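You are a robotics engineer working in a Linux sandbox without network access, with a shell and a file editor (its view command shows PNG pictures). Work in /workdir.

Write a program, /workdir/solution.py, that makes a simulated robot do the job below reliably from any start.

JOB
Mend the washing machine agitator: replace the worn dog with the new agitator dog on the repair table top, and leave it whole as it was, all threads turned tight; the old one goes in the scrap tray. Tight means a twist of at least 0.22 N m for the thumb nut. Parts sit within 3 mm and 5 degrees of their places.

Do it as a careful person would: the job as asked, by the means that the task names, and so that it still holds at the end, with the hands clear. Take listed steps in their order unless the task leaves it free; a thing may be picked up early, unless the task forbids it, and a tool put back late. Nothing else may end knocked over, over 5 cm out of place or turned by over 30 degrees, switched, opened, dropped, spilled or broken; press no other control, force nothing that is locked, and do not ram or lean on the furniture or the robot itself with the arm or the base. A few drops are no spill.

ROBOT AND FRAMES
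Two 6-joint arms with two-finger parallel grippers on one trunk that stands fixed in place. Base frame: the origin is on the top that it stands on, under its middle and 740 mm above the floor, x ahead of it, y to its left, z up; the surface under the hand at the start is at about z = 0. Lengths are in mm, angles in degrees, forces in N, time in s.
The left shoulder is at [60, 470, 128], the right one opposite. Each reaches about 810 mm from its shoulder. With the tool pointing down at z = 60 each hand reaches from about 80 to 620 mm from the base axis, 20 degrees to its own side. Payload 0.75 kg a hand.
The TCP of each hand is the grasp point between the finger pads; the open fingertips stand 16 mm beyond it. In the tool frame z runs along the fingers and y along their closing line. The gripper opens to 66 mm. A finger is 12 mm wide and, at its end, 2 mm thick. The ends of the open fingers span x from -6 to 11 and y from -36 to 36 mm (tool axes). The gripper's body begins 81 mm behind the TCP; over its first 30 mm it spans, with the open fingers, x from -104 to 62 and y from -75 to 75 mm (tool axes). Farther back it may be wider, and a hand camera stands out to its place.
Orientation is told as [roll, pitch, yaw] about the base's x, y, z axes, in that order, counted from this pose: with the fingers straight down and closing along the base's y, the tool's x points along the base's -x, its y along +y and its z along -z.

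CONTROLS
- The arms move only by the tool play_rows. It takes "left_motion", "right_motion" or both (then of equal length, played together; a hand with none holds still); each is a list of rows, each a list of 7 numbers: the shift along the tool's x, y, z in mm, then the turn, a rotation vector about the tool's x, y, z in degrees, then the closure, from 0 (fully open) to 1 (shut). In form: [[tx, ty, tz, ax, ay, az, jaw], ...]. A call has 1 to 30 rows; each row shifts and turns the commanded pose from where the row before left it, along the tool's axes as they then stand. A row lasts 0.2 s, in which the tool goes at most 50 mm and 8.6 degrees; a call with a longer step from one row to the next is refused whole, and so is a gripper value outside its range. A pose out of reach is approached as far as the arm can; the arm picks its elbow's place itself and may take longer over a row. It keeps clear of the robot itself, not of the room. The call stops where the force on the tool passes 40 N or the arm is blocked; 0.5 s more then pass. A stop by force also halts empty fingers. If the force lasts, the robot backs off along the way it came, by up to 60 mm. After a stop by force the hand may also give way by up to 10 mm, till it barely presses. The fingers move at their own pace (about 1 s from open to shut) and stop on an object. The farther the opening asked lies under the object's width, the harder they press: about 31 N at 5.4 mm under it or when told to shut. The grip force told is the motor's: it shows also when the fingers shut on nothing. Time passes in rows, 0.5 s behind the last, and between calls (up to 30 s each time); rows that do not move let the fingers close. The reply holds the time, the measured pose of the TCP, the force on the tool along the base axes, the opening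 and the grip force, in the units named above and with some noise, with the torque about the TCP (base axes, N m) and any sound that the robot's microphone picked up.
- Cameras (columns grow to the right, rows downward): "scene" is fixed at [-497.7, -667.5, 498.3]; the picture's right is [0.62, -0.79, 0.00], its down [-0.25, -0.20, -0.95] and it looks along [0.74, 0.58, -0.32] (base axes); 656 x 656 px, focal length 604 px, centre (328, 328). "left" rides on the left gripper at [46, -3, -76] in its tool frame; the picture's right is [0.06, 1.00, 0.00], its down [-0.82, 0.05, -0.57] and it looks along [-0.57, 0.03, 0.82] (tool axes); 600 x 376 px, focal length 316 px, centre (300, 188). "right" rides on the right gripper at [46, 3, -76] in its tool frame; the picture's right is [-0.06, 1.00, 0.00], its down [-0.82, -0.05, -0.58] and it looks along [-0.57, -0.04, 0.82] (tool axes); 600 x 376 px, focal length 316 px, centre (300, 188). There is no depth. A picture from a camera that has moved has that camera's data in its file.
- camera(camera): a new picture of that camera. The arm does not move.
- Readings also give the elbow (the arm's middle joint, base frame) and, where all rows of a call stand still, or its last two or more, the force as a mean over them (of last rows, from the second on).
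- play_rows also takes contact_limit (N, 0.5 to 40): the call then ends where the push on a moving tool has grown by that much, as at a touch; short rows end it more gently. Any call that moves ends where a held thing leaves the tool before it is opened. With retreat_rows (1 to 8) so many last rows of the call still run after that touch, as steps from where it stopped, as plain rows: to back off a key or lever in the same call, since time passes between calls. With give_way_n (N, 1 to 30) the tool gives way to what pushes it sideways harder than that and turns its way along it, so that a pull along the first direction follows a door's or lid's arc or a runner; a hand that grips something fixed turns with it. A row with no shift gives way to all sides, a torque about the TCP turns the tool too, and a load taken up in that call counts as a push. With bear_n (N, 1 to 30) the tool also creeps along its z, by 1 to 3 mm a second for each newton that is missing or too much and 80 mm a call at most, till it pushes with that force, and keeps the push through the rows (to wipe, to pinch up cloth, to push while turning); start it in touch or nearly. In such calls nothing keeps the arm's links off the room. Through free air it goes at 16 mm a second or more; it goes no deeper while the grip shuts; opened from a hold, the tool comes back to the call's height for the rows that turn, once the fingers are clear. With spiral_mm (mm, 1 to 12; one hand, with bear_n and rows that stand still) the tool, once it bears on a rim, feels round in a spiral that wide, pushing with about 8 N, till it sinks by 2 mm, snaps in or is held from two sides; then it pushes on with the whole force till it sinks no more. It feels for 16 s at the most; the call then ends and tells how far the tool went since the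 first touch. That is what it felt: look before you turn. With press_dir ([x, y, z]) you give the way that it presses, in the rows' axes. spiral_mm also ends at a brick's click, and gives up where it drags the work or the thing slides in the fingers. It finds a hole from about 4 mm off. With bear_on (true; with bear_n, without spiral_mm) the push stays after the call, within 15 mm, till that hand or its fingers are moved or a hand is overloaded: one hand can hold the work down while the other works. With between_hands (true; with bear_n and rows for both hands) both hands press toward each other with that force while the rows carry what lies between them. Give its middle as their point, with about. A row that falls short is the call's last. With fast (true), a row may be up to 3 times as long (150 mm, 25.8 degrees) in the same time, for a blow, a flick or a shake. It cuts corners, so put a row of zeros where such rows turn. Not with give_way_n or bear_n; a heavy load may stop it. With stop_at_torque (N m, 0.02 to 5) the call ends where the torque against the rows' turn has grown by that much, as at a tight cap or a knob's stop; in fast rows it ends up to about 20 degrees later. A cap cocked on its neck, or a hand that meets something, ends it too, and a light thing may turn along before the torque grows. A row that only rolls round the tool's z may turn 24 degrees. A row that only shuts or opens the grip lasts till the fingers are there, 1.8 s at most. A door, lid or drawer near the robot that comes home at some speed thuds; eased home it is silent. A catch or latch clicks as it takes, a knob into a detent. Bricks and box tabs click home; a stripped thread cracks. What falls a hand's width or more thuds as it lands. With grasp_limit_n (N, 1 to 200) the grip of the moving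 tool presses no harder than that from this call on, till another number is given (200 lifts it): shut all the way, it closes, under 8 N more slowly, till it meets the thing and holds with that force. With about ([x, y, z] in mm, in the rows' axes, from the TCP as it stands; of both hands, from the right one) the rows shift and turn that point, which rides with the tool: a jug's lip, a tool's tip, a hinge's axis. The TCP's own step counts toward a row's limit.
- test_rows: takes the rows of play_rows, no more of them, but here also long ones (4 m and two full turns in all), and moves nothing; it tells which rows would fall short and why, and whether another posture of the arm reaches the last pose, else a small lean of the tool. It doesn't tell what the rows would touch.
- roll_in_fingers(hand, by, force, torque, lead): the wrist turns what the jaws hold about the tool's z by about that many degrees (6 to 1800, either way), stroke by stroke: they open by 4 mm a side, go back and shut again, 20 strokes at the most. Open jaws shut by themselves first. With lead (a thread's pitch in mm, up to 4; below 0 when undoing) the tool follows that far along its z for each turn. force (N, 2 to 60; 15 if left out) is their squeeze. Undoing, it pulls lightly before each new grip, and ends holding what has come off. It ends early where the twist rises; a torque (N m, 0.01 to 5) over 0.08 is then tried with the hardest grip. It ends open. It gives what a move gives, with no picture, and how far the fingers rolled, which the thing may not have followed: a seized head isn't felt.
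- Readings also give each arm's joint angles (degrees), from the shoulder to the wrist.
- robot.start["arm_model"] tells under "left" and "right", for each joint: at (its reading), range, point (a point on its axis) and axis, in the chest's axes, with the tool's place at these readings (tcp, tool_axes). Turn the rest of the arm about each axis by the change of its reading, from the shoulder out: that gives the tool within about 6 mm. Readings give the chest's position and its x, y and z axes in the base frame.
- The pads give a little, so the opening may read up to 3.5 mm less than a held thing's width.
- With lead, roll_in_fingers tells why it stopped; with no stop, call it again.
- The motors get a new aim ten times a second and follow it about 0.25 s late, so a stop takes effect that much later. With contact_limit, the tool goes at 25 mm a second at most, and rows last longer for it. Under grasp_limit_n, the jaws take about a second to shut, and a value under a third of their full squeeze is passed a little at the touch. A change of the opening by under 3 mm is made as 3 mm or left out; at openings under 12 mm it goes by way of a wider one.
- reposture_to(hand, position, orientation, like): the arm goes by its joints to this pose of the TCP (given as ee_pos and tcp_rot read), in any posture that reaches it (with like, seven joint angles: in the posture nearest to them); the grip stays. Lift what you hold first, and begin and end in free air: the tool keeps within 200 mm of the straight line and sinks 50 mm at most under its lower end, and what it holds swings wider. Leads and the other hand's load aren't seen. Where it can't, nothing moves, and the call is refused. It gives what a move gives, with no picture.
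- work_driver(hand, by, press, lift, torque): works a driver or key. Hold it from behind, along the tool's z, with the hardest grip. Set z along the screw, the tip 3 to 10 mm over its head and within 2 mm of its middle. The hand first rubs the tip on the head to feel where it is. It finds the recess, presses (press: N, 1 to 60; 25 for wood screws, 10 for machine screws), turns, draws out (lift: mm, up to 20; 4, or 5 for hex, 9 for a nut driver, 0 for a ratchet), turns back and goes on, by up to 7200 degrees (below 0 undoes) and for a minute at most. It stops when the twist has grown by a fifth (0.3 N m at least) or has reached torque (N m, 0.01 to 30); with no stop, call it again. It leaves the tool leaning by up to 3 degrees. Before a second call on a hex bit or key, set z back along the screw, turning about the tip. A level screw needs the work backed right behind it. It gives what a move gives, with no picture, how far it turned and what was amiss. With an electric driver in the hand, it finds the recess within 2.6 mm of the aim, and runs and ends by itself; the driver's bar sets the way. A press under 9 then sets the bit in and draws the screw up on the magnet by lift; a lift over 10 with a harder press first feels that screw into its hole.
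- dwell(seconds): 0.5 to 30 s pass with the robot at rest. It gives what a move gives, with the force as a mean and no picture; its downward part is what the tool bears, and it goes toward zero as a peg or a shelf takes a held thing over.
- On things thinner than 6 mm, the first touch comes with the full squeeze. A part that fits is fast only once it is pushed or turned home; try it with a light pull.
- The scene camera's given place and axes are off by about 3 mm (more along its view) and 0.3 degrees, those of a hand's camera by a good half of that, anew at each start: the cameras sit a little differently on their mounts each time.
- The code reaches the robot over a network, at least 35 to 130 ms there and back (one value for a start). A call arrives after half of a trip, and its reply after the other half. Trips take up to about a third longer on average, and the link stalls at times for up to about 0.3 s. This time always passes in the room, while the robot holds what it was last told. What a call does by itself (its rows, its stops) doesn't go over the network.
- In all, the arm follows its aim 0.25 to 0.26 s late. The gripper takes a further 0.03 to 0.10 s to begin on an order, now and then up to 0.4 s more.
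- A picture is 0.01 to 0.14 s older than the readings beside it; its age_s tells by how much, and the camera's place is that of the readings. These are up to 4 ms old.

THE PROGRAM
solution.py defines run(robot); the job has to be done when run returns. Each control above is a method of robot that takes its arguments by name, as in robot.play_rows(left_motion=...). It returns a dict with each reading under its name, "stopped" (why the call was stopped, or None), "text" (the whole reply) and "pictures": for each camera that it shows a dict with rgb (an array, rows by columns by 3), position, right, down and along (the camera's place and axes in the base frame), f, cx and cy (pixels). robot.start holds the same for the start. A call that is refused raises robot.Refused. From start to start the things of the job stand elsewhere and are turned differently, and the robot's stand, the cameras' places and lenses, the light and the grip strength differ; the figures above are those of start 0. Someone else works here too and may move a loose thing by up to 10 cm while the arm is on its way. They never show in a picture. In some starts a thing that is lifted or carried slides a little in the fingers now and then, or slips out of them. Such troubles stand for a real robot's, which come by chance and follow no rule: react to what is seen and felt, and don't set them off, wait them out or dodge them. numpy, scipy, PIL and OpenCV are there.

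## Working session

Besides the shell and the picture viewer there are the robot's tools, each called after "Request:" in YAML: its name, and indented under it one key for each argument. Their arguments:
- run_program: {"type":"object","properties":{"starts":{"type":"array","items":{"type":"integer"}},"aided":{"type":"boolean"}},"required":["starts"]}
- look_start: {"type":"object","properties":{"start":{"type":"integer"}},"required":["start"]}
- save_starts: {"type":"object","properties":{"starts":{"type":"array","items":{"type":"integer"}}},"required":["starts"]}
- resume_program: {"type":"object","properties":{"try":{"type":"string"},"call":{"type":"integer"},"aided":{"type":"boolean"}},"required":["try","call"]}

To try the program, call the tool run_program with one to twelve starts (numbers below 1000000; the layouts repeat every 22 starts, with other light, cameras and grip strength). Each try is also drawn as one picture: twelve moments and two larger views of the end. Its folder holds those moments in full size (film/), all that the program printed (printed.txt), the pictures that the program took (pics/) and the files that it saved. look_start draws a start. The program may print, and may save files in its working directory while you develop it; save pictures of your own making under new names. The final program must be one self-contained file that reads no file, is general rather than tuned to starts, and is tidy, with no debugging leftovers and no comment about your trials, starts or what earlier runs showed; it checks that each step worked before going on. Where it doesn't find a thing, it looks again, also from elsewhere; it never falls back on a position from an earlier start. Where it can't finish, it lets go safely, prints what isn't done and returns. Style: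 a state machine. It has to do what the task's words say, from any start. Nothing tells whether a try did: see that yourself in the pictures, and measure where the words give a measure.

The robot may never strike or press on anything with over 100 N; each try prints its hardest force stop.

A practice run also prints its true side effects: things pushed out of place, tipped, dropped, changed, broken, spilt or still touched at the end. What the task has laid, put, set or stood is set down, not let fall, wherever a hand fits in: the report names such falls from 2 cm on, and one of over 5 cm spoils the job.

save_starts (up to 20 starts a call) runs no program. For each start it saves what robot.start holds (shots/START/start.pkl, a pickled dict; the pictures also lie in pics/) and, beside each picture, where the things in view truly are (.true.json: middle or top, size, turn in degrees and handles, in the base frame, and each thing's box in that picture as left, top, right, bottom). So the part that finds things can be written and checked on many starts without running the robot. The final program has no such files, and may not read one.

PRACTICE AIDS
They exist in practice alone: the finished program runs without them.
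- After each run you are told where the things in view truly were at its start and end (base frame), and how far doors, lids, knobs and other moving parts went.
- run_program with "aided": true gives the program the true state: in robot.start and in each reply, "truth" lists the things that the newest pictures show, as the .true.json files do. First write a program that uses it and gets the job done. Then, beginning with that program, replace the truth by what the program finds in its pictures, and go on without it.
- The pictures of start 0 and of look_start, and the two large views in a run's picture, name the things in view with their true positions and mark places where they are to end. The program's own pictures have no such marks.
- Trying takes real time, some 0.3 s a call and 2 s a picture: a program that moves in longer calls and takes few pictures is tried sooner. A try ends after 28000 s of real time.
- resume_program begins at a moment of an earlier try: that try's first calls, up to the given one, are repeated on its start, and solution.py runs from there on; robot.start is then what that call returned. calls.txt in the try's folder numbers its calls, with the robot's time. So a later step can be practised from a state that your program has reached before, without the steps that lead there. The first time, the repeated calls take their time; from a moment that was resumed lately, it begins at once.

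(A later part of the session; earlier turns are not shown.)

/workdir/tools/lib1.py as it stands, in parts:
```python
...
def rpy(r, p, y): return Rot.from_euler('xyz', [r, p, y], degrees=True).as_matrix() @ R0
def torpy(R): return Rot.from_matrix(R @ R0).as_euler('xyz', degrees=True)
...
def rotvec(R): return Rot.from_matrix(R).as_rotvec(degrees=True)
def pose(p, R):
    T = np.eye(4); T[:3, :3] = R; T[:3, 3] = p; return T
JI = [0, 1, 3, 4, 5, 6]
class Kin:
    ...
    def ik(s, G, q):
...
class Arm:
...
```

Request:
run_program:
  starts: [0,7,9,16]
  aided: true

```text
start 0: the program ran to its end; ended at 74 s after 48 calls; force stops 0; side effects: none; picture: runs/006_start0/film.png
truly, at the start (base frame, mm): agitator base middle [199.0, -99.0, 105.0], turned -104.0 degrees; thrust ring middle [199.0, -99.0, 57.0], turned -104.0 degrees; agitator dog middle [39.0, -170.0, 11.0], turned 13.0 degrees; auger sleeve middle [199.0, -99.0, 108.0], turned -104.0 degrees; retainer plate middle [199.0, -99.0, 166.0], turned -104.0 degrees; softener cup middle [199.0, -99.0, 198.0], turned -104.0 degrees; scrap top [191.0, 164.0, 4.0], turned -56.0 degrees; leaflet middle [507.0, -301.0, 133.0], turned -91.0 degrees; washer parts box middle [530.0, 420.0, 40.0], turned -78.0 degrees
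truly, at the end (base frame, mm): agitator base middle [199.0, -99.0, 105.0], turned -104.0 degrees; thrust ring middle [199.0, -99.0, 57.0], turned -104.0 degrees; agitator dog middle [39.0, -170.0, 11.0], turned 13.0 degrees; auger sleeve middle [199.0, -99.0, 108.0], turned -104.0 degrees; retainer plate middle [199.0, -99.0, 166.0], turned -104.0 degrees; softener cup middle [199.0, -99.0, 198.0], turned -104.0 degrees; scrap top [191.0, 164.0, 4.0], turned -56.0 degrees; leaflet middle [507.0, -301.0, 133.0], turned -91.0 degrees; washer parts box middle [530.0, 420.0, 40.0], turned -78.0 degrees; scrap tray middle [191.0, 164.0, 11.0], turned -56.0 degrees
.04] err [  7.22 -37.77  -2.61] [-7.53  3.13 21.36] F [1.9 4.9 3.5] [-0.05, -0.02, 0.1] gap 65.9 0.1 None
t=33.0 cmd [ 242.31 -146.99  284.53] [  7.71   9.8  132.32] err [ 1.99 -8.41 -6.73] [-7.15  3.45 20.6 ] F [-4.1 -6.3 -4.4] [0.0, 0.03, -0.07] gap 65.9 0.0 None
t=35.1 cmd [ 210.96 -136.73  306.11] [  6.51 -13.12 119.15] err [  2.74 -14.17  -8.91] [-7.34  3.31 20.95] F [3.4 6.2 3.6] [-0.09, -0.01, 0.03] gap 65.9 0.1 None
t=39.2 cmd [ 155.19 -130.57  303.49] [-9.88 -3.11 21.25] err [  8.01 -38.43  -2.29] [-6.03  4.54 27.43] F [ 0.5 -5.1 -4.9] [0.02, 0.08, 0.07] gap 65.9 0.1 None
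   >> ["right hand out of reach, approached as far as the arm can: row 17 (row 17: the arm would meet the robot's body; short by 3.0 mm and 6.0 degrees)"]
t=41.5 cmd [ 177.1  -139.76  311.46] [ 3.08  6.76 51.52] err [  8.6  -25.04  -4.16] [-5.87  4.48 27.15] F [-3.8 -6.  -4.8] [0.05, -0.07, -0.1] gap 65.9 0.0 None
t=43.2 cmd [ 112.19 -187.24  278.29] [-6.07  1.31 45.73] err [ 39.11 -50.76   6.41] [-6.    4.91 27.32] F [3.  4.5 2.8] [-0.04, 0.05, 0.06] gap 65.9 0.0 None
t=45.1 cmd [ 167.6  -119.42  304.92] [ 3.96  7.89 33.13] err [ -0.6  -31.98  -3.82] [-6.13  4.4  28.12] F [-2.4 -4.7 -3.2] [0.01, -0.05, 0.02] gap 65.9 0.1 None
t=47.4 cmd [ 154.64 -177.04  291.55] [ 6.79  2.6  62.85] err [ 28.56 -30.46   0.25] [-6.12  4.85 27.46] F [1.2 3.9 2.8] [0.05, -0.03, -0.06] gap 65.9 0.1 None
t=50.0 cmd [ 144.12 -105.08  318.73] [-4.32 -8.9  10.92] err [  5.68 -56.32  -7.33] [-6.08  8.49 37.21] F [-0.7 -5.1 -4. ] [0.06, 0.03, 0.07] gap 65.9 0.1 None
   >> ["right hand out of reach, approached as far as the arm can: row 9 (row 9: the arm would meet the robot's body; short by 7.0 mm and 5.0 degrees)"]
t=54.5 cmd [ 241.72 -160.4   297.52] [  5.19   8.73 110.66] err [ 13.78  13.   -21.02] [-6.09  8.44 36.93] F [-3.9 -6.1 -4.3] [0.12, -0.04, -0.04] gap 65.9 0.0 None
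t=59.2 cmd [167.48 -90.95 288.28] [-5.74 -0.35  6.02] err [ -9.28 -43.95 -14.38] [-6.52  8.6  36.77] F [2.2 5.7 3.1] [0.02, 0.0, 0.03] gap 65.9 0.1 None
t=63.9 cmd [ 231.22 -207.74  313.11] [ -7.02   0.77 109.78] err [ 47.18  16.34 -16.01] [-5.94  8.81 36.65] F [-4.2 -4.5 -4.5] [0.01, -0.07, -0.07] gap 65.9 0.1 None
t=68.4 cmd [134.4  -97.92 292.55] [-6.24  7.01 13.13] err [  2.5  -66.98  -4.95] [-5.92  8.06 36.66] F [-0.6 -5.2 -2. ] [0.04, 0.01, 0.06] gap 65.9 0.1 None
t=73.9 cmd [ 243.13 -145.61  317.34] [  3.87   3.76 140.66] err [  7.57  12.41 -19.54] [-6.12  8.28 36.49] F [-3.2 -7.3 -5. ] [-0.07, 0.01, -0.07] gap 65.9 0.1 None

start 7: the program ran to its end; ended at 75 s after 48 calls; force stops 0; side effects: none; picture: runs/006_start7/film.png
truly, at the start (base frame, mm): agitator base middle [203.0, 244.0, 105.0], turned -55.0 degrees; thrust ring middle [203.0, 244.0, 57.0], turned -55.0 degrees; agitator dog middle [212.0, -98.0, 11.0], turned 154.0 degrees; auger sleeve middle [203.0, 244.0, 108.0], turned -55.0 degrees; retainer plate middle [203.0, 244.0, 166.0], turned -55.0 degrees; softener cup middle [203.0, 244.0, 198.0], turned -55.0 degrees; scrap top [270.0, 486.0, 4.0], turned -80.0 degrees; scrap tray middle [270.0, 486.0, 11.0], turned -80.0 degrees; leaflet middle [429.0, -154.0, 133.0], turned -98.0 degrees
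truly, at the end (base frame, mm): agitator base middle [203.0, 244.0, 105.0], turned -55.0 degrees; thrust ring middle [203.0, 244.0, 57.0], turned -55.0 degrees; agitator dog middle [212.0, -98.0, 11.0], turned 154.0 degrees; auger sleeve middle [203.0, 244.0, 108.0], turned -55.0 degrees; retainer plate middle [203.0, 244.0, 166.0], turned -55.0 degrees; softener cup middle [203.0, 244.0, 198.0], turned -55.0 degrees; scrap top [270.0, 486.0, 4.0], turned -80.0 degrees; scrap tray middle [270.0, 486.0, 11.0], turned -80.0 degrees; leaflet middle [429.0, -154.0, 133.0], turned -98.0 degrees
-3. ] [-0.11, -0.01, -0.06] gap 66.0 0.1 None
t=23.4 cmd [172.8  272.65 318.37] [ -4.36  10.07 -24.69] err [ 29.9  -17.25  -7.37] [  7.08   5.12 -28.64] F [-2.9  3.  -3.1] [0.02, -0.06, 0.08] gap 66.0 0.1 None
t=27.5 cmd [226.53 279.49 305.31] [   7.89   -0.53 -110.1 ] err [ 27.57 -44.29 -14.11] [  7.26   5.18 -28.5 ] F [ 1.7 -3.8  2.4] [0.07, 0.02, 0.1] gap 66.0 0.0 None
t=32.6 cmd [113.72 247.56 284.53] [7.71 9.8  5.19] err [28.38 16.64 -2.63] [  6.86   5.18 -28.99] F [ 2.6 -4.2  1.5] [-0.12, -0.08, -0.05] gap 66.0 0.1 None
t=34.8 cmd [163.54 241.5  306.11] [  6.51 -13.12  -7.99] err [ 18.96  -8.4  -11.11] [  7.22   5.44 -28.32] F [-0.6 -3.3  1.1] [0.07, 0.08, 0.1] gap 66.0 0.0 None
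t=39.3 cmd [211.79 270.19 303.49] [  -9.88   -3.11 -105.89] err [ 23.91 -33.49 -11.69] [  7.01   5.41 -28.66] F [-3.8  4.  -3.5] [-0.08, -0.03, 0.06] gap 66.0 0.0 None
t=41.7 cmd [203.08 306.25 311.46] [  3.08   6.76 -75.61] err [ 46.52 -36.95  -8.26] [  6.86   5.69 -28.71] F [ 5.2 -3.8  3.2] [0.06, 0.07, -0.06] gap 66.0 0.0 None
t=43.2 cmd [176.35 342.7  278.29] [ -6.07   1.31 -81.41] err [ 64.55 -26.1   -0.89] [  7.04   5.27 -28.67] F [ 2.1 -3.7  2.5] [0.08, 0.01, 0.12] gap 66.0 0.0 None
t=44.9 cmd [200.26 272.34 304.92] [  3.96   7.89 -94.01] err [ 25.64 -27.64 -11.32] [  7.23   5.45 -28.67] F [-2.1  4.9 -2.9] [0.07, 0.1, -0.04] gap 66.0 0.0 None
t=47.2 cmd [160.56 318.86 291.55] [  6.79   2.6  -64.29] err [ 54.14 -17.66  -1.45] [  7.22   5.35 -29.5 ] F [ 2.2 -4.   3.3] [0.02, 0.1, -0.07] gap 66.0 0.1 None
t=50.4 cmd [216.85 290.37 318.73] [  -4.32   -8.9  -116.22] err [ 33.45 -41.47 -11.33] [  7.13   5.35 -28.72] F [-4.3  3.3 -4.4] [-0.02, -0.08, 0.09] gap 66.0 0.0 None
t=54.9 cmd [149.01 272.5  297.52] [  5.19   8.73 -16.48] err [36.39 -4.3  -4.82] [  6.94   5.13 -28.82] F [ 2.7 -3.8  2.1] [-0.07, -0.04, -0.06] gap 66.0 0.1 None
t=59.6 cmd [219.75 282.75 288.28] [  -5.74   -0.35 -121.11] err [ 27.15 -35.65 -11.38] [  7.14   5.36 -28.99] F [-2.9  3.8 -3.1] [0.04, -0.01, 0.11] gap 66.0 0.1 None
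t=64.4 cmd [ 97.09 267.69 313.11] [ -7.02   0.77 -17.36] err [40.91 18.81  1.89] [  7.18   4.86 -28.97] F [ 2.8 -2.4  1.3] [-0.07, -0.05, -0.07] gap 66.0 0.0 None
t=68.9 cmd [214.79 308.19 292.55] [  -6.24    7.01 -114.01] err [ 39.61 -38.09  -8.25] [  7.02   5.46 -28.93] F [-3.8  3.  -3.2] [0.01, 0.05, 0.06] gap 66.0 0.0 None
t=74.5 cmd [130.28 224.17 317.34] [ 3.87  3.76 13.53] err [15.62  9.13 -9.54] [  7.83   5.3  -29.23] F [ 1.6 -1.2 -1.2] [0.07, 0.02, -0.06] gap 66.0 0.1 None

start 9: the program ran to its end; ended at 75 s after 48 calls; force stops 0; side effects: none; picture: runs/006_start9/film.png
truly, at the start (base frame, mm): agitator base middle [197.0, -115.0, 105.0], turned -95.0 degrees; thrust ring middle [197.0, -115.0, 57.0], turned -95.0 degrees; agitator dog middle [200.0, -362.0, 11.0], turned -146.0 degrees; auger sleeve middle [197.0, -115.0, 108.0], turned -95.0 degrees; retainer plate middle [197.0, -115.0, 166.0], turned -95.0 degrees; softener cup middle [197.0, -115.0, 198.0], turned -95.0 degrees; scrap top [212.0, 225.0, 4.0], turned -107.0 degrees; leaflet middle [443.0, -407.0, 133.0], turned -87.0 degrees; washer parts box middle [530.0, 420.0, 40.0], turned -78.0 degrees; scrap tray middle [212.0, 225.0, 11.0], turned -107.0 degrees
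truly, at the end (base frame, mm): agitator base middle [197.0, -115.0, 105.0], turned -95.0 degrees; thrust ring middle [197.0, -115.0, 57.0], turned -95.0 degrees; agitator dog middle [200.0, -362.0, 11.0], turned -146.0 degrees; auger sleeve middle [197.0, -115.0, 108.0], turned -95.0 degrees; retainer plate middle [197.0, -115.0, 166.0], turned -95.0 degrees; softener cup middle [197.0, -115.0, 198.0], turned -95.0 degrees; scrap top [212.0, 225.0, 4.0], turned -107.0 degrees; washer parts box middle [530.0, 420.0, 40.0], turned -78.0 degrees; leaflet middle [443.0, -407.0, 133.0], turned -87.0 degrees; scrap tray middle [212.0, 225.0, 11.0], turned -107.0 degrees
r [  6.68 -39.12  -1.91] [-7.35  2.73 21.01] F [2.4 5.  3.5] [-0.06, -0.02, 0.07] gap 66.1 0.0 None
t=33.5 cmd [ 239.73 -163.51  284.53] [  7.71   9.8  131.76] err [ 1.47 -9.59 -5.13] [-7.1   3.39 20.47] F [-4.2 -5.6 -3.5] [-0.05, 0.05, -0.1] gap 66.1 0.1 None
t=35.8 cmd [ 208.66 -152.89  306.11] [  6.51 -13.12 118.59] err [  3.14 -14.11  -7.41] [-7.24  3.43 21.12] F [3.7 6.9 3.6] [-0.02, 0.0, 0.07] gap 66.1 0.0 None
t=39.9 cmd [ 153.03 -146.17  303.49] [-9.88 -3.11 20.68] err [  7.27 -39.73  -1.09] [-6.07  3.96 26.19] F [ 0.3 -4.6 -4.1] [0.03, 0.06, 0.1] gap 66.1 0.0 None
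   >> ["right hand out of reach, approached as far as the arm can: row 17 (row 17: the arm would meet the robot's body; short by 4.0 mm and 6.0 degrees)"]
t=42.3 cmd [ 174.65 -155.39  311.46] [ 3.08  6.76 50.96] err [  6.85 -27.61  -3.26] [-6.09  4.19 26.1 ] F [-3.2 -6.1 -4.2] [0.02, -0.08, -0.08] gap 66.1 0.0 None
t=44.0 cmd [ 109.42 -202.49  278.29] [-6.07  1.31 45.17] err [ 36.18 -52.11   8.31] [-6.2   4.15 26.17] F [1.4 5.1 2.9] [-0.03, 0.06, 0.06] gap 66.1 0.1 None
t=46.0 cmd [ 165.43 -135.16  304.92] [ 3.96  7.89 32.57] err [ -1.43 -34.24  -4.02] [-6.15  4.25 26.65] F [-3.1 -5.5 -4.6] [0.09, -0.04, 0.06] gap 66.1 0.0 None
t=48.3 cmd [ 151.89 -192.65  291.55] [ 6.79  2.6  62.29] err [ 27.11 -31.25   1.45] [-6.19  4.3  26.2 ] F [2.4 5.9 2. ] [0.0, 0.05, -0.08] gap 66.1 0.0 None
t=50.9 cmd [ 142.04 -120.61  318.73] [-4.32 -8.9  10.36] err [  5.76 -57.39  -7.43] [-6.29  7.93 35.43] F [-0.2 -5.5 -3.7] [-0.02, 0.04, 0.07] gap 66.1 0.1 None
   >> ["right hand out of reach, approached as far as the arm can: row 9 (row 9: the arm would meet the robot's body; short by 7.0 mm and 4.0 degrees)"]
t=55.4 cmd [ 239.04 -176.65  297.52] [  5.19   8.73 110.1 ] err [ 14.56   8.15 -18.12] [-5.94  8.01 35.23] F [-3.2 -4.8 -2.6] [0.02, 0.03, -0.06] gap 66.1 0.2 None
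t=60.2 cmd [ 165.44 -106.64  288.28] [-5.74 -0.35  5.46] err [ -7.44 -46.36 -12.58] [-6.49  8.11 35.27] F [3.5 7.  3.6] [-0.07, 0.04, 0.09] gap 66.1 0.1 None
t=65.0 cmd [ 228.23 -224.09  313.11] [ -7.02   0.77 109.21] err [ 45.57  12.89 -15.91] [-6.16  7.98 35.15] F [-3.6 -2.3 -3.2] [0.03, -0.06, -0.06] gap 66.1 0.1 None
t=69.6 cmd [ 132.28 -113.39  292.55] [-6.24  7.01 12.57] err [  2.02 -66.01  -5.85] [-6.02  7.89 35.21] F [ 0.  -4.6 -3.5] [0.06, -0.05, 0.03] gap 66.1 0.0 None
t=75.1 cmd [ 240.71 -162.11  317.34] [  3.87   3.76 140.1 ] err [  7.29   9.11 -18.44] [-6.19  7.98 34.82] F [-4.9 -6.2 -5.8] [0.04, -0.12, -0.06] gap 66.1 0.1 None

start 16: the program ran to its end; ended at 52 s after 48 calls; force stops 0; side effects: none; picture: runs/006_start16/film.png
truly, at the start (base frame, mm): agitator base middle [150.0, 235.0, 105.0], turned -68.0 degrees; thrust ring middle [150.0, 235.0, 57.0], turned -68.0 degrees; agitator dog middle [176.0, -31.0, 11.0], turned 168.0 degrees; auger sleeve middle [150.0, 235.0, 108.0], turned -68.0 degrees; retainer plate middle [150.0, 235.0, 166.0], turned -68.0 degrees; softener cup middle [150.0, 235.0, 198.0], turned -68.0 degrees; scrap top [288.0, 500.0, 4.0], turned -128.0 degrees; scrap tray middle [288.0, 500.0, 11.0], turned -128.0 degrees; leaflet middle [392.0, -224.0, 133.0], turned -75.0 degrees
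truly, at the end (base frame, mm): agitator base middle [150.0, 235.0, 105.0], turned -68.0 degrees; thrust ring middle [150.0, 235.0, 57.0], turned -68.0 degrees; agitator dog middle [176.0, -31.0, 11.0], turned 168.0 degrees; auger sleeve middle [150.0, 235.0, 108.0], turned -68.0 degrees; retainer plate middle [150.0, 235.0, 166.0], turned -68.0 degrees; softener cup middle [150.0, 235.0, 198.0], turned -68.0 degrees; scrap top [288.0, 500.0, 4.0], turned -128.0 degrees; leaflet middle [392.0, -224.0, 133.0], turned -75.0 degrees; scrap tray middle [288.0, 500.0, 11.0], turned -128.0 degrees
cmd [166.83 258.02 303.49] [  -9.88   -3.11 -117.26] err [  20.17 -108.92  -64.79] [  8.51  11.07 -92.55] F [-2.   6.2 -4.5] [-0.1, 0.07, -0.04] gap 66.0 0.1 None
t=26.1 cmd [161.6  299.01 311.46] [  3.08   6.76 -86.98] err [  64.6  -153.31  -67.56] [  8.97  11.77 -93.2 ] F [ 1.1 -4.5  2.1] [0.07, 0.08, -0.04] gap 66.0 0.1 None
t=27.5 cmd [145.04 334.8  278.29] [ -6.07   1.31 -92.78] err [ 116.26 -163.5   -61.69] [  8.33  10.75 -92.32] F [-3.3  5.3 -0.7] [-0.1, -0.03, 0.07] gap 66.0 0.0 None
t=29.1 cmd [153.42 262.29 304.92] [   3.96    7.89 -105.37] err [  39.68 -102.89  -63.82] [  8.54  11.33 -91.86] F [ 2.2 -6.7  2.3] [0.03, -0.06, 0.06] gap 66.0 0.0 None
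t=31.4 cmd [123.45 315.66 291.55] [  6.79   2.6  -75.65] err [ 121.05 -127.86  -55.35] [  8.43  10.65 -92.98] F [ 0.7 -2.2  1.9] [0.07, 0.03, -0.03] gap 66.0 0.1 None
t=34.4 cmd [171.96 276.32 318.73] [  -4.32   -8.9  -127.58] err [  33.34 -136.52  -66.33] [  8.65  10.99 -91.93] F [-3.6  7.2 -4. ] [-0.09, -0.03, 0.06] gap 66.0 0.0 None
t=35.8 cmd [171.82 269.96 288.28] [  -5.74   -0.35 -132.48] err [  28.88 -126.56  -68.28] [  8.84  11.37 -91.86] F [ 3.4 -6.9  2.7] [0.05, 0.05, 0.07] gap 66.0 0.2 None
t=37.2 cmd [171.3  293.76 292.55] [  -6.24    7.01 -125.38] err [  48.6  -153.36  -68.85] [  9.01  11.59 -93.08] F [ 1.5 -6.5  1.8] [0.03, 0.06, -0.04] gap 66.0 0.1 None
t=38.8 cmd [176.85 278.14 292.17] [   5.17   14.65 -113.86] err [  31.75 -140.14  -68.27] [  8.9   11.29 -92.48] F [ 2.4 -5.7  1.7] [0.05, 0.0, -0.04] gap 66.0 0.0 None
t=41.6 cmd [101.99 344.88 294.93] [ -0.13 -14.5  -68.47] err [ 172.11 -135.28  -54.43] [  8.32  11.08 -93.24] F [-3.9  4.5 -2.6] [-0.03, -0.07, -0.02] gap 66.0 0.0 None
t=44.0 cmd [188.18 269.15 313.21] [  -9.66   12.15 -112.65] err [  11.12 -139.55  -70.21] [  7.55  11.33 -90.24] F [-2.4  5.8 -3.2] [0.04, 0.07, 0.07] gap 66.0 0.1 None
   >> ["left hand out of reach, approached as far as the arm can: row 9 (row 9: the arm would meet the robot's body; short by 4.0 mm and 2.0 degrees)"]
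t=47.0 cmd [128.89 258.21 295.11] [  2.61   9.18 -53.19] err [ 59.11 -71.81 -57.71] [  7.87  11.57 -91.31] F [ 2.  -6.1  2.8] [0.09, 0.08, -0.06] gap 66.0 0.1 None
t=49.5 cmd [151.27 270.52 310.62] [ -7.45  -0.69 -88.27] err [  48.13 -106.02  -62.52] [  7.74  11.32 -90.91] F [-2.7  5.9 -3.7] [-0.07, -0.11, 0.03] gap 66.0 0.0 None
t=51.9 cmd [ 97.16 305.75 286.31] [  4.65  10.84 -53.27] err [138.94 -88.15 -52.41] [  7.52  11.47 -91.47] F [ 1.7 -4.7  1.2] [-0.05, 0.02, -0.09] gap 66.0 0.1 None
```

```bash
cd /workdir; cat > tmp/q.py <<'EOF'
import sys; sys.path.insert(0,'tools')
from lib1 import *
for s in (0,7,9,16):
    d=pickle.load(open(f'runs/006_start{s}/log.pkl','rb'))
    side=d['log'][0]['side']; K=Kin(d['start']['arm_model'][side]); first=True
    for e in d['log']:
        r=e['r']; q=np.array(r[side+'_joint angles'])[JI]; T=pose(r[side+'_ee_pos'],rpy(*r[side+'_tcp_rot']))
        if e['kind']!='move': continue
        ex=[l for l in r['text'].split('\n') if 'reach' in l]
        if ex: print(s,T[:3,3],torpy(T[:3,:3]),q,ex[0][55:]); first=False
        elif first:
            qc=K.ik(e['cmd'],q); qr=K.ik(T,q); print('     q',q,'ikdiff',qr-q,'read-cmd',qr-qc)
EOF
python3 tmp/q.py | cut -c1-230
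```

```text
     q [ 74.5  -3.2  79.5  -7.6 118.1   0.3] ikdiff [ 0.03 -0.02 -0.1   0.08  0.03 -0.06] read-cmd [ 0.09  0.22  0.21 -0.32  0.14  0.53]
0 [ 155.6 -183.7  307.6] [-9.3  6.4 61.1] [ 76.3  -3.9  80.   -7.9 112.4  12.2] an: row 4 (row 4: the arm would meet the robot's body; short by 6.0 mm and 5.0 degrees)
0 [ 155.1 -183.1  307. ] [-9.6  6.1 60.6] [ 76.6  -3.9  80.1  -8.1 112.2  12.9] an: row 1 (row 1: the arm would meet the robot's body; short by 10.0 mm and 5.0 degrees)
0 [ 163.2 -169.   301.2] [-12.2   4.   48.7] [ 76.7  -0.6  77.7  -9.6 112.   24.6] an: row 17 (row 17: the arm would meet the robot's body; short by 3.0 mm and 6.0 degrees)
0 [ 149.8 -161.4  311.4] [-5.4  1.3 48.3] [ 76.4  -2.8  77.4  -4.4 109.   26.6] an: row 9 (row 9: the arm would meet the robot's body; short by 7.0 mm and 5.0 degrees)
     q [ 53.7 -26.2 100.5   7.3 119.    2.3] ikdiff [ 0.07 -0.06  0.04 -0.08 -0.09 -0.04] read-cmd [ 0.25  0.47 -0.3  -0.31 -0.6   0.9 ]
     q [ 44.6 -26.5 100.5   8.1 111.7 -23.9] ikdiff [ 0.01 -0.04  0.04 -0.04 -0.05  0.02] read-cmd [ 0.63 -0.04  0.35 -0.23 -0.19  0.64]
     q [ 48.1 -22.6  97.8   6.9 108.4 -36.5] ikdiff [-0.07 -0.05  0.01  0.02 -0.04 -0.11] read-cmd [-0.4  -0.5   0.81  0.01 -0.22  0.28]
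     q [ 44.2 -35.  110.2  -6.7  97.4 -47.5] ikdiff [-0.02 -0.01 -0.04  0.06 -0.02 -0.01] read-cmd [ 0.14 -0.01 -0.09 -0.27 -0.04  0.3 ]
     q [ 58.7 -15.6  93.7 -12.  110.7 -52.7] ikdiff [-0.04  0.12 -0.06 -0.02  0.03 -0.02] read-cmd [-0.01 -0.17  0.47 -0.27  0.02  0.61]
7 [148.1 253.2 309.8] [  6.7  -7.7 -25.1] [ 76.5 -21.8  96.8 -10.5 105.3  49. ] n: row 16 (row 16: the arm would meet the robot's body; short by 5.0 mm and 6.0 degrees)
     q [ 74.1  -6.5  83.   -7.4 117.7   0.5] ikdiff [-0.05 -0.01 -0.07 -0.05  0.03  0.04] read-cmd [-0.08 -0.05  0.39 -0.34  0.04  0.51]
9 [ 152.5 -199.5  309.8] [-9.5  6.  60.5] [ 76.3  -7.   83.   -8.1 112.2  12.7] an: row 4 (row 4: the arm would meet the robot's body; short by 6.0 mm and 5.0 degrees)
9 [ 151.8 -199.7  309.8] [-9.6  6.  60. ] [ 76.5  -7.   83.   -8.1 112.3  13.4] an: row 1 (row 1: the arm would meet the robot's body; short by 11.0 mm and 5.0 degrees)
9 [ 160.3 -185.9  302.4] [-12.7   3.5  46.9] [ 76.7  -3.9  81.2  -9.9 111.8  26.4] an: row 17 (row 17: the arm would meet the robot's body; short by 4.0 mm and 6.0 degrees)
9 [ 147.8 -178.   311.3] [-6.1  0.9 46. ] [ 76.4  -6.   81.   -5.  108.8  28.9] an: row 9 (row 9: the arm would meet the robot's body; short by 7.0 mm and 4.0 degrees)
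     q [ 54.4 -29.1 101.8   7.5 112.6 -25. ] ikdiff [ 0.03  0.03  0.01  0.01 -0.   -0.03] read-cmd [ 0.53  0.05 -0.18 -0.67 -0.24  0.86]
     q [ 59.4 -24.7  99.5   6.2 109.2 -36.8] ikdiff [ 0.02  0.05  0.03 -0.01  0.04 -0.02] read-cmd [ 0.31 -0.23  0.78 -0.69  0.07  0.7 ]
     q [ 54.5 -38.  111.8  -6.6  98.7 -49.1] ikdiff [ 0.02  0.01 -0.04 -0.02  0.03 -0.03] read-cmd [ 0.85  0.09 -0.16 -0.46  0.08  0.51]
     q [ 70.8 -18.8  97.  -12.3 111.  -52.2] ikdiff [-0.05  0.01 -0.03  0.05 -0.07 -0.04] read-cmd [ 0.28 -0.24  0.91 -0.53 -0.2   0.73]
16 [139.8 263.8 305.1] [  7.7   6.2 -83. ] [ 76.4 -21.3  97.3  -8.9 109.1  -9.5] n: row 7 (row 7: the arm would meet the robot's body; short by 3.0 mm and 3.0 degrees)
16 [165.3 234.6 257.4] [   2.    21.8 -110.5] [ 76.5  -9.2  97.4 -14.4 108.4 -37. ] n: row 5 (row 5: the arm would meet the robot's body; short by 5.0 mm and 3.0 degrees)
16 [165.3 234.6 257.5] [   2.    21.8 -110.4] [ 76.5  -9.1  97.4 -14.4 108.5 -37. ] n: row 1 (row 1: the arm would meet the robot's body; short by 26.0 mm and 4.0 degrees)
16 [199.3 129.6 243. ] [-19.8   5.1 155.2] [  76.4    9.2   77.8  -16.6  105.2 -130.2] n: row 9 (row 9: the arm would meet the robot's body; short by 4.0 mm and 2.0 degrees)
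```

```bash
cd /workdir; cat > tools/e4.py <<'EOF'
def run(robot):
    out = open('out.txt', 'w')
    a = Arm(robot, 'right')
    def test(p, R, name):
        row = [*(a.cR.T@(np.array(p)-a.cp)), *rotvec(a.cR.T@R), 0]
        r = robot.test_rows(right_motion=[[float(v) for v in row]])
        print(name, p, a.kin.ik(pose(p, R), a.q), r['text'], [k for k in r if k not in ('text', 'stopped', 'pictures')], file=out)
    for z in (330, 200, 60):
      for rad in (240, 330):
        for az in (70, 78, 85, 96, 110):
            test([round(60+rad*np.cos(np.radians(az))), round(-470+rad*np.sin(np.radians(az))), z], rpy(0, 0, az), f'az{az}')
    for az in (-70, -80, -90, -120):
            test([round(60+rad*np.cos(np.radians(az))), round(-470+rad*np.sin(np.radians(az))), 300], rpy(0, 0, az), f'az{az}')
    test([36, -238, 260], rpy(0, 0, 0), 'ag')
    test([36, -238, 260], rpy(0, 0, 170), 'ag')
EOF
cat tools/lib1.py tools/e4.py > solution.py
```

```text
(no output)
```

Request:
run_program:
  starts: [21]
  aided: true

```text
start 21: the program ran to its end; ended at 2 s after 36 calls; force stops 0; side effects: none; picture: runs/007_start21/film.png
truly, at the start (base frame, mm): agitator base middle [36.0, -238.0, 105.0], turned -86.0 degrees; thrust ring middle [36.0, -238.0, 57.0], turned -86.0 degrees; agitator dog middle [224.0, -323.0, 11.0], turned -166.0 degrees; auger sleeve middle [36.0, -238.0, 108.0], turned -86.0 degrees; retainer plate middle [36.0, -238.0, 166.0], turned -86.0 degrees; softener cup middle [36.0, -238.0, 198.0], turned -86.0 degrees; scrap top [230.0, 105.0, 4.0], turned -101.0 degrees; leaflet middle [435.0, -354.0, 133.0], turned -88.0 degrees; washer parts box middle [480.0, 370.0, 40.0], turned -78.0 degrees
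truly, at the end (base frame, mm): agitator base middle [36.0, -238.0, 105.0], turned -86.0 degrees; thrust ring middle [36.0, -238.0, 57.0], turned -86.0 degrees; agitator dog middle [224.0, -323.0, 11.0], turned -166.0 degrees; auger sleeve middle [36.0, -238.0, 108.0], turned -86.0 degrees; retainer plate middle [36.0, -238.0, 166.0], turned -86.0 degrees; softener cup middle [36.0, -238.0, 198.0], turned -86.0 degrees; scrap top [230.0, 105.0, 4.0], turned -101.0 degrees; leaflet middle [435.0, -354.0, 133.0], turned -88.0 degrees; washer parts box middle [480.0, 370.0, 40.0], turned -78.0 degrees
```

```bash
cd /workdir; cat runs/007_start21/out.txt | cut -c1-420
```

```text
az70 [142, -244, 330] [ 70.06 -19.26  90.01  -0.   109.29   0.01] every row is in reach ['every row is in reach', 'truth']
az78 [110, -235, 330] [ 77.99 -19.29  90.04  -0.   109.29  -0.06] right hand would fall short: row 1 (row 1: the arm would meet the robot's body; short by 11.0 mm and 3.0 degrees; no clear posture reaches the last pose from here; it does with the tool turned by [-8.0, 13.0, 0.0] degrees about the base axes) ['right hand would fall short', 'truth']
az85 [81, -231, 330] [ 84.98 -19.35  90.09  -0.   109.3   -0.07] right hand would fall short: row 1 (row 1: the arm would meet the robot's body; short by 44.0 mm and 11.0 degrees; no clear posture reaches the last pose from here; it does with the tool turned by [1.0, 15.0, 0.0] degrees about the base axes) ['right hand would fall short', 'truth']
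az96 [35, -231, 330] [ 95.97 -19.28  90.03  -0.   109.29  -0.08] right hand would fall short: row 1 (row 1: the arm would meet the robot's body; short by 90.0 mm and 22.0 degrees; no clear posture reaches the last pose from here; it does with the tool turned by [-3.0, 30.0, 0.0] degrees about the base axes) ['right hand would fall short', 'truth']
az110 [-22, -244, 330] [109.94 -19.26  90.01  -0.   109.29  -0.11] right hand would fall short: row 1 (row 1: the arm would meet the robot's body; short by 143.0 mm and 36.0 degrees; no clear posture reaches the last pose from here) ['right hand would fall short', 'truth']
az70 [173, -160, 330] [ 69.97  -2.39  73.02  -0.   109.42  -0.08] every row is in reach ['every row is in reach', 'truth']
az78 [129, -147, 330] [ 77.94  -2.32  72.94  -0.   109.43  -0.11] right hand would fall short: row 1 (row 1: the arm would meet the robot's body; short by 14.0 mm and 3.0 degrees; no clear posture reaches the last pose from here; it does with the tool turned by [-8.0, 13.0, 0.0] degrees about the base axes) ['right hand would fall short', 'truth']
az85 [89, -141, 330] [ 84.96  -2.33  72.94  -0.   109.43  -0.09] right hand would fall short: row 1 (row 1: the arm would meet the robot's body; short by 65.0 mm and 14.0 degrees; no clear posture reaches the last pose from here; it does with the tool turned by [1.0, 15.0, 0.0] degrees about the base axes) ['right hand would fall short', 'truth']
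az96 [26, -142, 330] [ 95.92  -2.43  73.06  -0.   109.41  -0.13] right hand would fall short: row 1 (row 1: the arm would meet the robot's body; short by 133.0 mm and 28.0 degrees; no clear posture reaches the last pose from here) ['right hand would fall short', 'truth']
az110 [-53, -160, 330] [110.03  -2.39  73.02  -0.   109.42  -0.02] right hand would fall short: row 1 (row 1: the arm would meet the robot's body; short by 202.0 mm and 44.0 degrees; no clear posture reaches the last pose from here) ['right hand would fall short', 'truth']
az70 [142, -244, 200] [ 70.06 -22.19 117.65  -0.    84.58   0.01] every row is in reach ['every row is in reach', 'truth']
az78 [110, -235, 200] [ 77.99 -22.22 117.67  -0.    84.59  -0.06] right hand would fall short: row 1 (row 1: the arm would meet the robot's body; short by 9.0 mm and 2.0 degrees; no clear posture reaches the last pose from here; it does with the tool turned by [-8.0, 13.0, 0.0] degrees about the base axes) ['right hand would fall short', 'truth']
az85 [81, -231, 200] [ 84.98 -22.29 117.73  -0.    84.6   -0.07] right hand would fall short: row 1 (row 1: the arm would meet the robot's body; short by 45.0 mm and 10.0 degrees; no clear posture reaches the last pose from here; it does with the tool turned by [1.0, 15.0, 0.0] degrees about the base axes) ['right hand would fall short', 'truth']
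az96 [35, -231, 200] [ 95.97 -22.21 117.67  -0.    84.58  -0.08] right hand would fall short: row 1 (row 1: the arm would meet the robot's body; short by 93.0 mm and 22.0 degrees; no clear posture reaches the last pose from here; it does with the tool turned by [-3.0, 30.0, 0.0] degrees about the base axes) ['right hand would fall short', 'truth']
az110 [-22, -244, 200] [109.94 -22.19 117.65  -0.    84.58  -0.11] right hand would fall short: row 1 (row 1: the arm would meet the robot's body; short by 148.0 mm and 36.0 degrees; no clear posture reaches the last pose from here) ['right hand would fall short', 'truth']
az70 [173, -160, 200] [ 69.97  -5.27 101.48  -0.    83.83  -0.08] every row is in reach ['every row is in reach', 'truth']
az78 [129, -147, 200] [ 77.94  -5.21 101.41  -0.    83.83  -0.11] right hand would fall short: row 1 (row 1: the arm would meet the robot's body; short by 11.0 mm and 2.0 degrees; no clear posture reaches the last pose from here; it does with the tool turned by [-8.0, 13.0, 0.0] degrees about the base axes) ['right hand would fall short', 'truth']
az85 [89, -141, 200] [ 84.96  -5.21 101.42  -0.    83.83  -0.09] right hand would fall short: row 1 (row 1: the arm would meet the robot's body; short by 65.0 mm and 13.0 degrees; no clear posture reaches the last pose from here; it does with the tool turned by [1.0, 15.0, 0.0] degrees about the base axes) ['right hand would fall short', 'truth']
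az96 [26, -142, 200] [ 95.92  -5.31 101.52  -0.    83.82  -0.13] right hand would fall short: row 1 (row 1: the arm would meet the robot's body; short by 136.0 mm and 27.0 degrees; no clear posture reaches the last pose from here) ['right hand would fall short', 'truth']
az110 [-53, -160, 200] [110.03  -5.27 101.48  -0.    83.83  -0.02] right hand would fall short: row 1 (row 1: the arm would meet the robot's body; short by 208.0 mm and 44.0 degrees; no clear posture reaches the last pose from here) ['right hand would fall short', 'truth']
az70 [142, -244, 60] [ 70.06 -11.95 137.43  -0.01  54.56   0.01] every row is in reach ['every row is in reach', 'truth']
az78 [110, -235, 60] [ 77.99 -11.98 137.46  -0.01  54.56  -0.06] right hand would fall short: row 1 (row 1: the arm would meet the robot's body; short by 7.0 mm and 1.0 degrees; no clear posture reaches the last pose from here; it does with the tool turned by [-8.0, 13.0, 0.0] degrees about the base axes) ['right hand would fall short', 'truth']
az85 [81, -231, 60] [ 84.98 -12.04 137.52  -0.01  54.56  -0.07] right hand would fall short: row 1 (row 1: the arm would meet the robot's body; short by 50.0 mm and 10.0 degrees; no clear posture reaches the last pose from here; it does with the tool turned by [1.0, 15.0, 0.0] degrees about the base axes) ['right hand would fall short', 'truth']
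az96 [35, -231, 60] [ 95.97 -11.97 137.45  -0.01  54.56  -0.08] right hand would fall short: row 1 (row 1: the arm would meet the robot's body; short by 104.0 mm and 21.0 degrees; no clear posture reaches the last pose from here; it does with the tool turned by [-3.0, 30.0, 0.0] degrees about the base axes) ['right hand would fall short', 'truth']
az110 [-22, -244, 60] [109.94 -11.95 137.43  -0.01  54.56  -0.11] right hand would fall short: row 1 (row 1: the arm would meet the robot's body; short by 165.0 mm and 35.0 degrees; no clear posture reaches the last pose from here) ['right hand would fall short', 'truth']
az70 [173, -160, 60] [ 69.97   3.68 119.43  -0.01  56.93  -0.08] every row is in reach ['every row is in reach', 'truth']
az78 [129, -147, 60] [ 77.94   3.73 119.36  -0.01  56.95  -0.11] right hand would fall short: row 1 (row 1: the arm would meet the robot's body; short by 10.0 mm and 2.0 degrees; no clear posture reaches the last pose from here; it does with the tool turned by [-8.0, 13.0, 0.0] degrees about the base axes) ['right hand would fall short', 'truth']
az85 [89, -141, 60] [ 84.96   3.73 119.36  -0.01  56.95  -0.08] right hand would fall short: row 1 (row 1: the arm would meet the robot's body; short by 70.0 mm and 12.0 degrees; no clear posture reaches the last pose from here; it does with the tool turned by [1.0, 15.0, 0.0] degrees about the base axes) ['right hand would fall short', 'truth']
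az96 [26, -142, 60] [ 95.92   3.64 119.47  -0.01  56.92  -0.13] right hand would fall short: row 1 (row 1: the arm would meet the robot's body; short by 148.0 mm and 27.0 degrees; no clear posture reaches the last pose from here) ['right hand would fall short', 'truth']
az110 [-53, -160, 60] [110.03   3.68 119.43  -0.01  56.93  -0.02] right hand would fall short: row 1 (row 1: the arm would meet the robot's body; short by 226.0 mm and 43.0 degrees; no clear posture reaches the last pose from here) ['right hand would fall short', 'truth']
az-70 [173, -780, 300] [-69.97  -4.12  80.97  -0.   103.19  -0.02] right hand would fall short: row 1 (row 1: the arm would meet the robot's body; short by 34.0 mm and 7.0 degrees; no clear posture reaches the last pose from here; it does with the tool turned by [-5.0, 14.0, 0.0] degrees about the base axes) ['right hand would fall short', 'truth']
az-80 [117, -795, 300] [-80.05  -4.12  80.97  -0.   103.19  -0.1 ] right hand would fall short: row 1 (row 1: the arm would meet the robot's body; short by 98.0 mm and 20.0 degrees; no clear posture reaches the last pose from here; it does with the tool turned by [-5.0, 30.0, 0.0] degrees about the base axes) ['right hand would fall short', 'truth']
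az-90 [60, -800, 300] [-90.    -4.11  80.96  -0.   103.19  -0.05] right hand would fall short: row 1 (row 1: the arm would meet the robot's body; short by 153.0 mm and 31.0 degrees; no clear posture reaches the last pose from here) ['right hand would fall short', 'truth']
az-120 [-105, -756, 300] [-119.98   -4.07   80.92   -0.    103.2    -0.03] right hand would fall short: row 1 (row 1: the arm would meet the robot's body; short by 275.0 mm and 61.0 degrees; no clear posture reaches the last pose from here) ['right hand would fall short', 'truth']
ag [36, -238, 260] [ 95.91 -23.5  107.21   0.04  96.28  95.87] right hand would fall short: row 1 (row 1: the arm would meet the robot's body; short by 87.0 mm and 0.0 degrees; no clear posture reaches the last pose from here; it does with the tool turned by [0.0, 30.0, 0.0] degrees about the base axes) ['right hand would fall short', 'truth']
ag [36, -238, 260] [ 95.93 -23.47 107.19  -0.05  96.3  -74.12] right hand would fall short: row 1 (row 1: the arm would meet the robot's body; short by 89.0 mm and 38.0 degrees; no clear posture reaches the last pose from here; it does with the tool turned by [5.0, 30.0, 0.0] degrees about the base axes) ['right hand would fall short', 'truth']
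```

```bash
cd /workdir; cat > tools/vis1.py <<'EOF'
import numpy as np, cv2, pickle, json
from scipy.ndimage import map_coordinates
from lib1 import *
class View:
    def __init__(s, pic):
        s.rgb = pic['rgb']; s.f = pic['f']; s.c = np.array([pic['cx'], pic['cy']])-0.5
        u, _, vt = np.linalg.svd(np.array([pic['right'], pic['down'], pic['along']]).T)
        s.T = pose(pic['position'], u@vt)
        s.img = cv2.GaussianBlur(np.sqrt(s.rgb.astype(np.float32)+4)*16, (0, 0), 0.6)
        s.dark = cv2.dilate((cv2.GaussianBlur(s.rgb, (0, 0), 1).max(2) < 0).astype('uint8'), np.ones((5, 5)))
    def proj(s, Pc): return Pc[..., :2]/Pc[..., 2:]*s.f + s.c
    def sample(s, uv):
        uv = uv.astype(np.float32)
        return cv2.remap(s.img, uv[..., 0], uv[..., 1], cv2.INTER_CUBIC, borderMode=cv2.BORDER_REPLICATE)
def loadpic(path):
    from PIL import Image
    d = json.load(open(path[:-4]+'.json')); d['rgb'] = np.asarray(Image.open(path).convert('RGB')); return d
def tf(T, P): return P@T[:3, :3].T + T[:3, 3]
def inv(T): return pose(-T[:3, :3].T@T[:3, 3], T[:3, :3].T)
def hidden(P, C, rings, eps=0.4):
    D = C-P; h = np.zeros(len(P), bool)
    dz = np.where(np.abs(D[:, 2]) < 1e-6, 1e-6, D[:, 2])
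    tm = -(P[:, :2]*D[:, :2]).sum(1)/np.maximum((D[:, :2]**2).sum(1), 1e-9)
    for ri, ro, z0, z1 in rings:
        a, b = (z0+eps-P[:, 2])/dz, (z1-eps-P[:, 2])/dz
        lo, hi = np.clip(np.minimum(a, b), 0, 1), np.clip(np.maximum(a, b), 0, 1)
        rr = lambda t: np.hypot(P[:, 0]+t*D[:, 0], P[:, 1]+t*D[:, 1])
        h |= (hi > lo) & (rr(np.clip(tm, lo, hi)) < ro-eps) & (np.maximum(rr(lo), rr(hi)) > ri+eps)
    return h
def circle(r, z, n=None):
    n = n or int(max(24, r*2.5)); a = np.arange(n)*2*np.pi/n
    return np.c_[r*np.cos(a), r*np.sin(a), np.full(n, z)], np.c_[-np.sin(a), np.cos(a), np.zeros(n)]
def overlay(v, items, sc=3, box=None):
    im = cv2.resize(v.rgb, None, fx=sc, fy=sc, interpolation=cv2.INTER_CUBIC)
    for uv, col in items:
        for p in uv:
            if np.abs(p).max() < 5000: cv2.circle(im, tuple(np.round(((p+0.5)*sc-0.5)*16).astype(int)), 16, col, -1, cv2.LINE_AA, 4)
    if v.rgb.shape[0] == 376: im = im[::-1, ::-1]
    if box: im = im[box[1]*sc:box[3]*sc, box[0]*sc:box[2]*sc]
    return np.ascontiguousarray(im)
def write(path, im): cv2.imwrite(path, im[..., ::-1])
def grid(ims, cols):
    ims = list(ims)
    while len(ims) % cols: ims.append(ims[0]*0)
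    return np.vstack([np.hstack(ims[i:i+cols]) for i in range(0, len(ims), cols)])
EOF
cat > tmp/q.py <<'EOF'
import sys; sys.path.insert(0,'tools')
from vis1 import *
ims=[]
for f in ['009','004','018']:
    v=View(loadpic(f'runs/005_start0/pics/{f}_right.png'))
    Tco=inv(v.T)@pose([199,-99,0],np.eye(3))
    it=[]
    for r,z in [(110,0),(42,216),(15,231),(45,161),(48,60)]:
        P,_=circle(r,z); it.append((v.proj(tf(Tco,P)),(255,0,255)))
    ims.append(overlay(v,it,2,(150,0,450,376)))
write('tmp/a.png',grid(ims,3))
EOF
python3 tmp/q.py; python3 - <<'EOF'
import pickle,cv2,numpy as np
ims=[]
for s in (6,12):
    im=pickle.load(open(f'/workdir/shots/{s}/start.pkl','rb'))['pictures']['scene']['rgb']
    c={6:(230,345),12:(222,300)}[s]
    ims.append(cv2.resize(im[c[1]-50:c[1]+290,c[0]:c[0]+230],None,fx=3.5,fy=3.5,interpolation=cv2.INTER_CUBIC)[:1080])
cv2.imwrite('/workdir/tmp/b.png',np.hstack(ims)[...,::-1])
EOF
```

```text
(no output)
```

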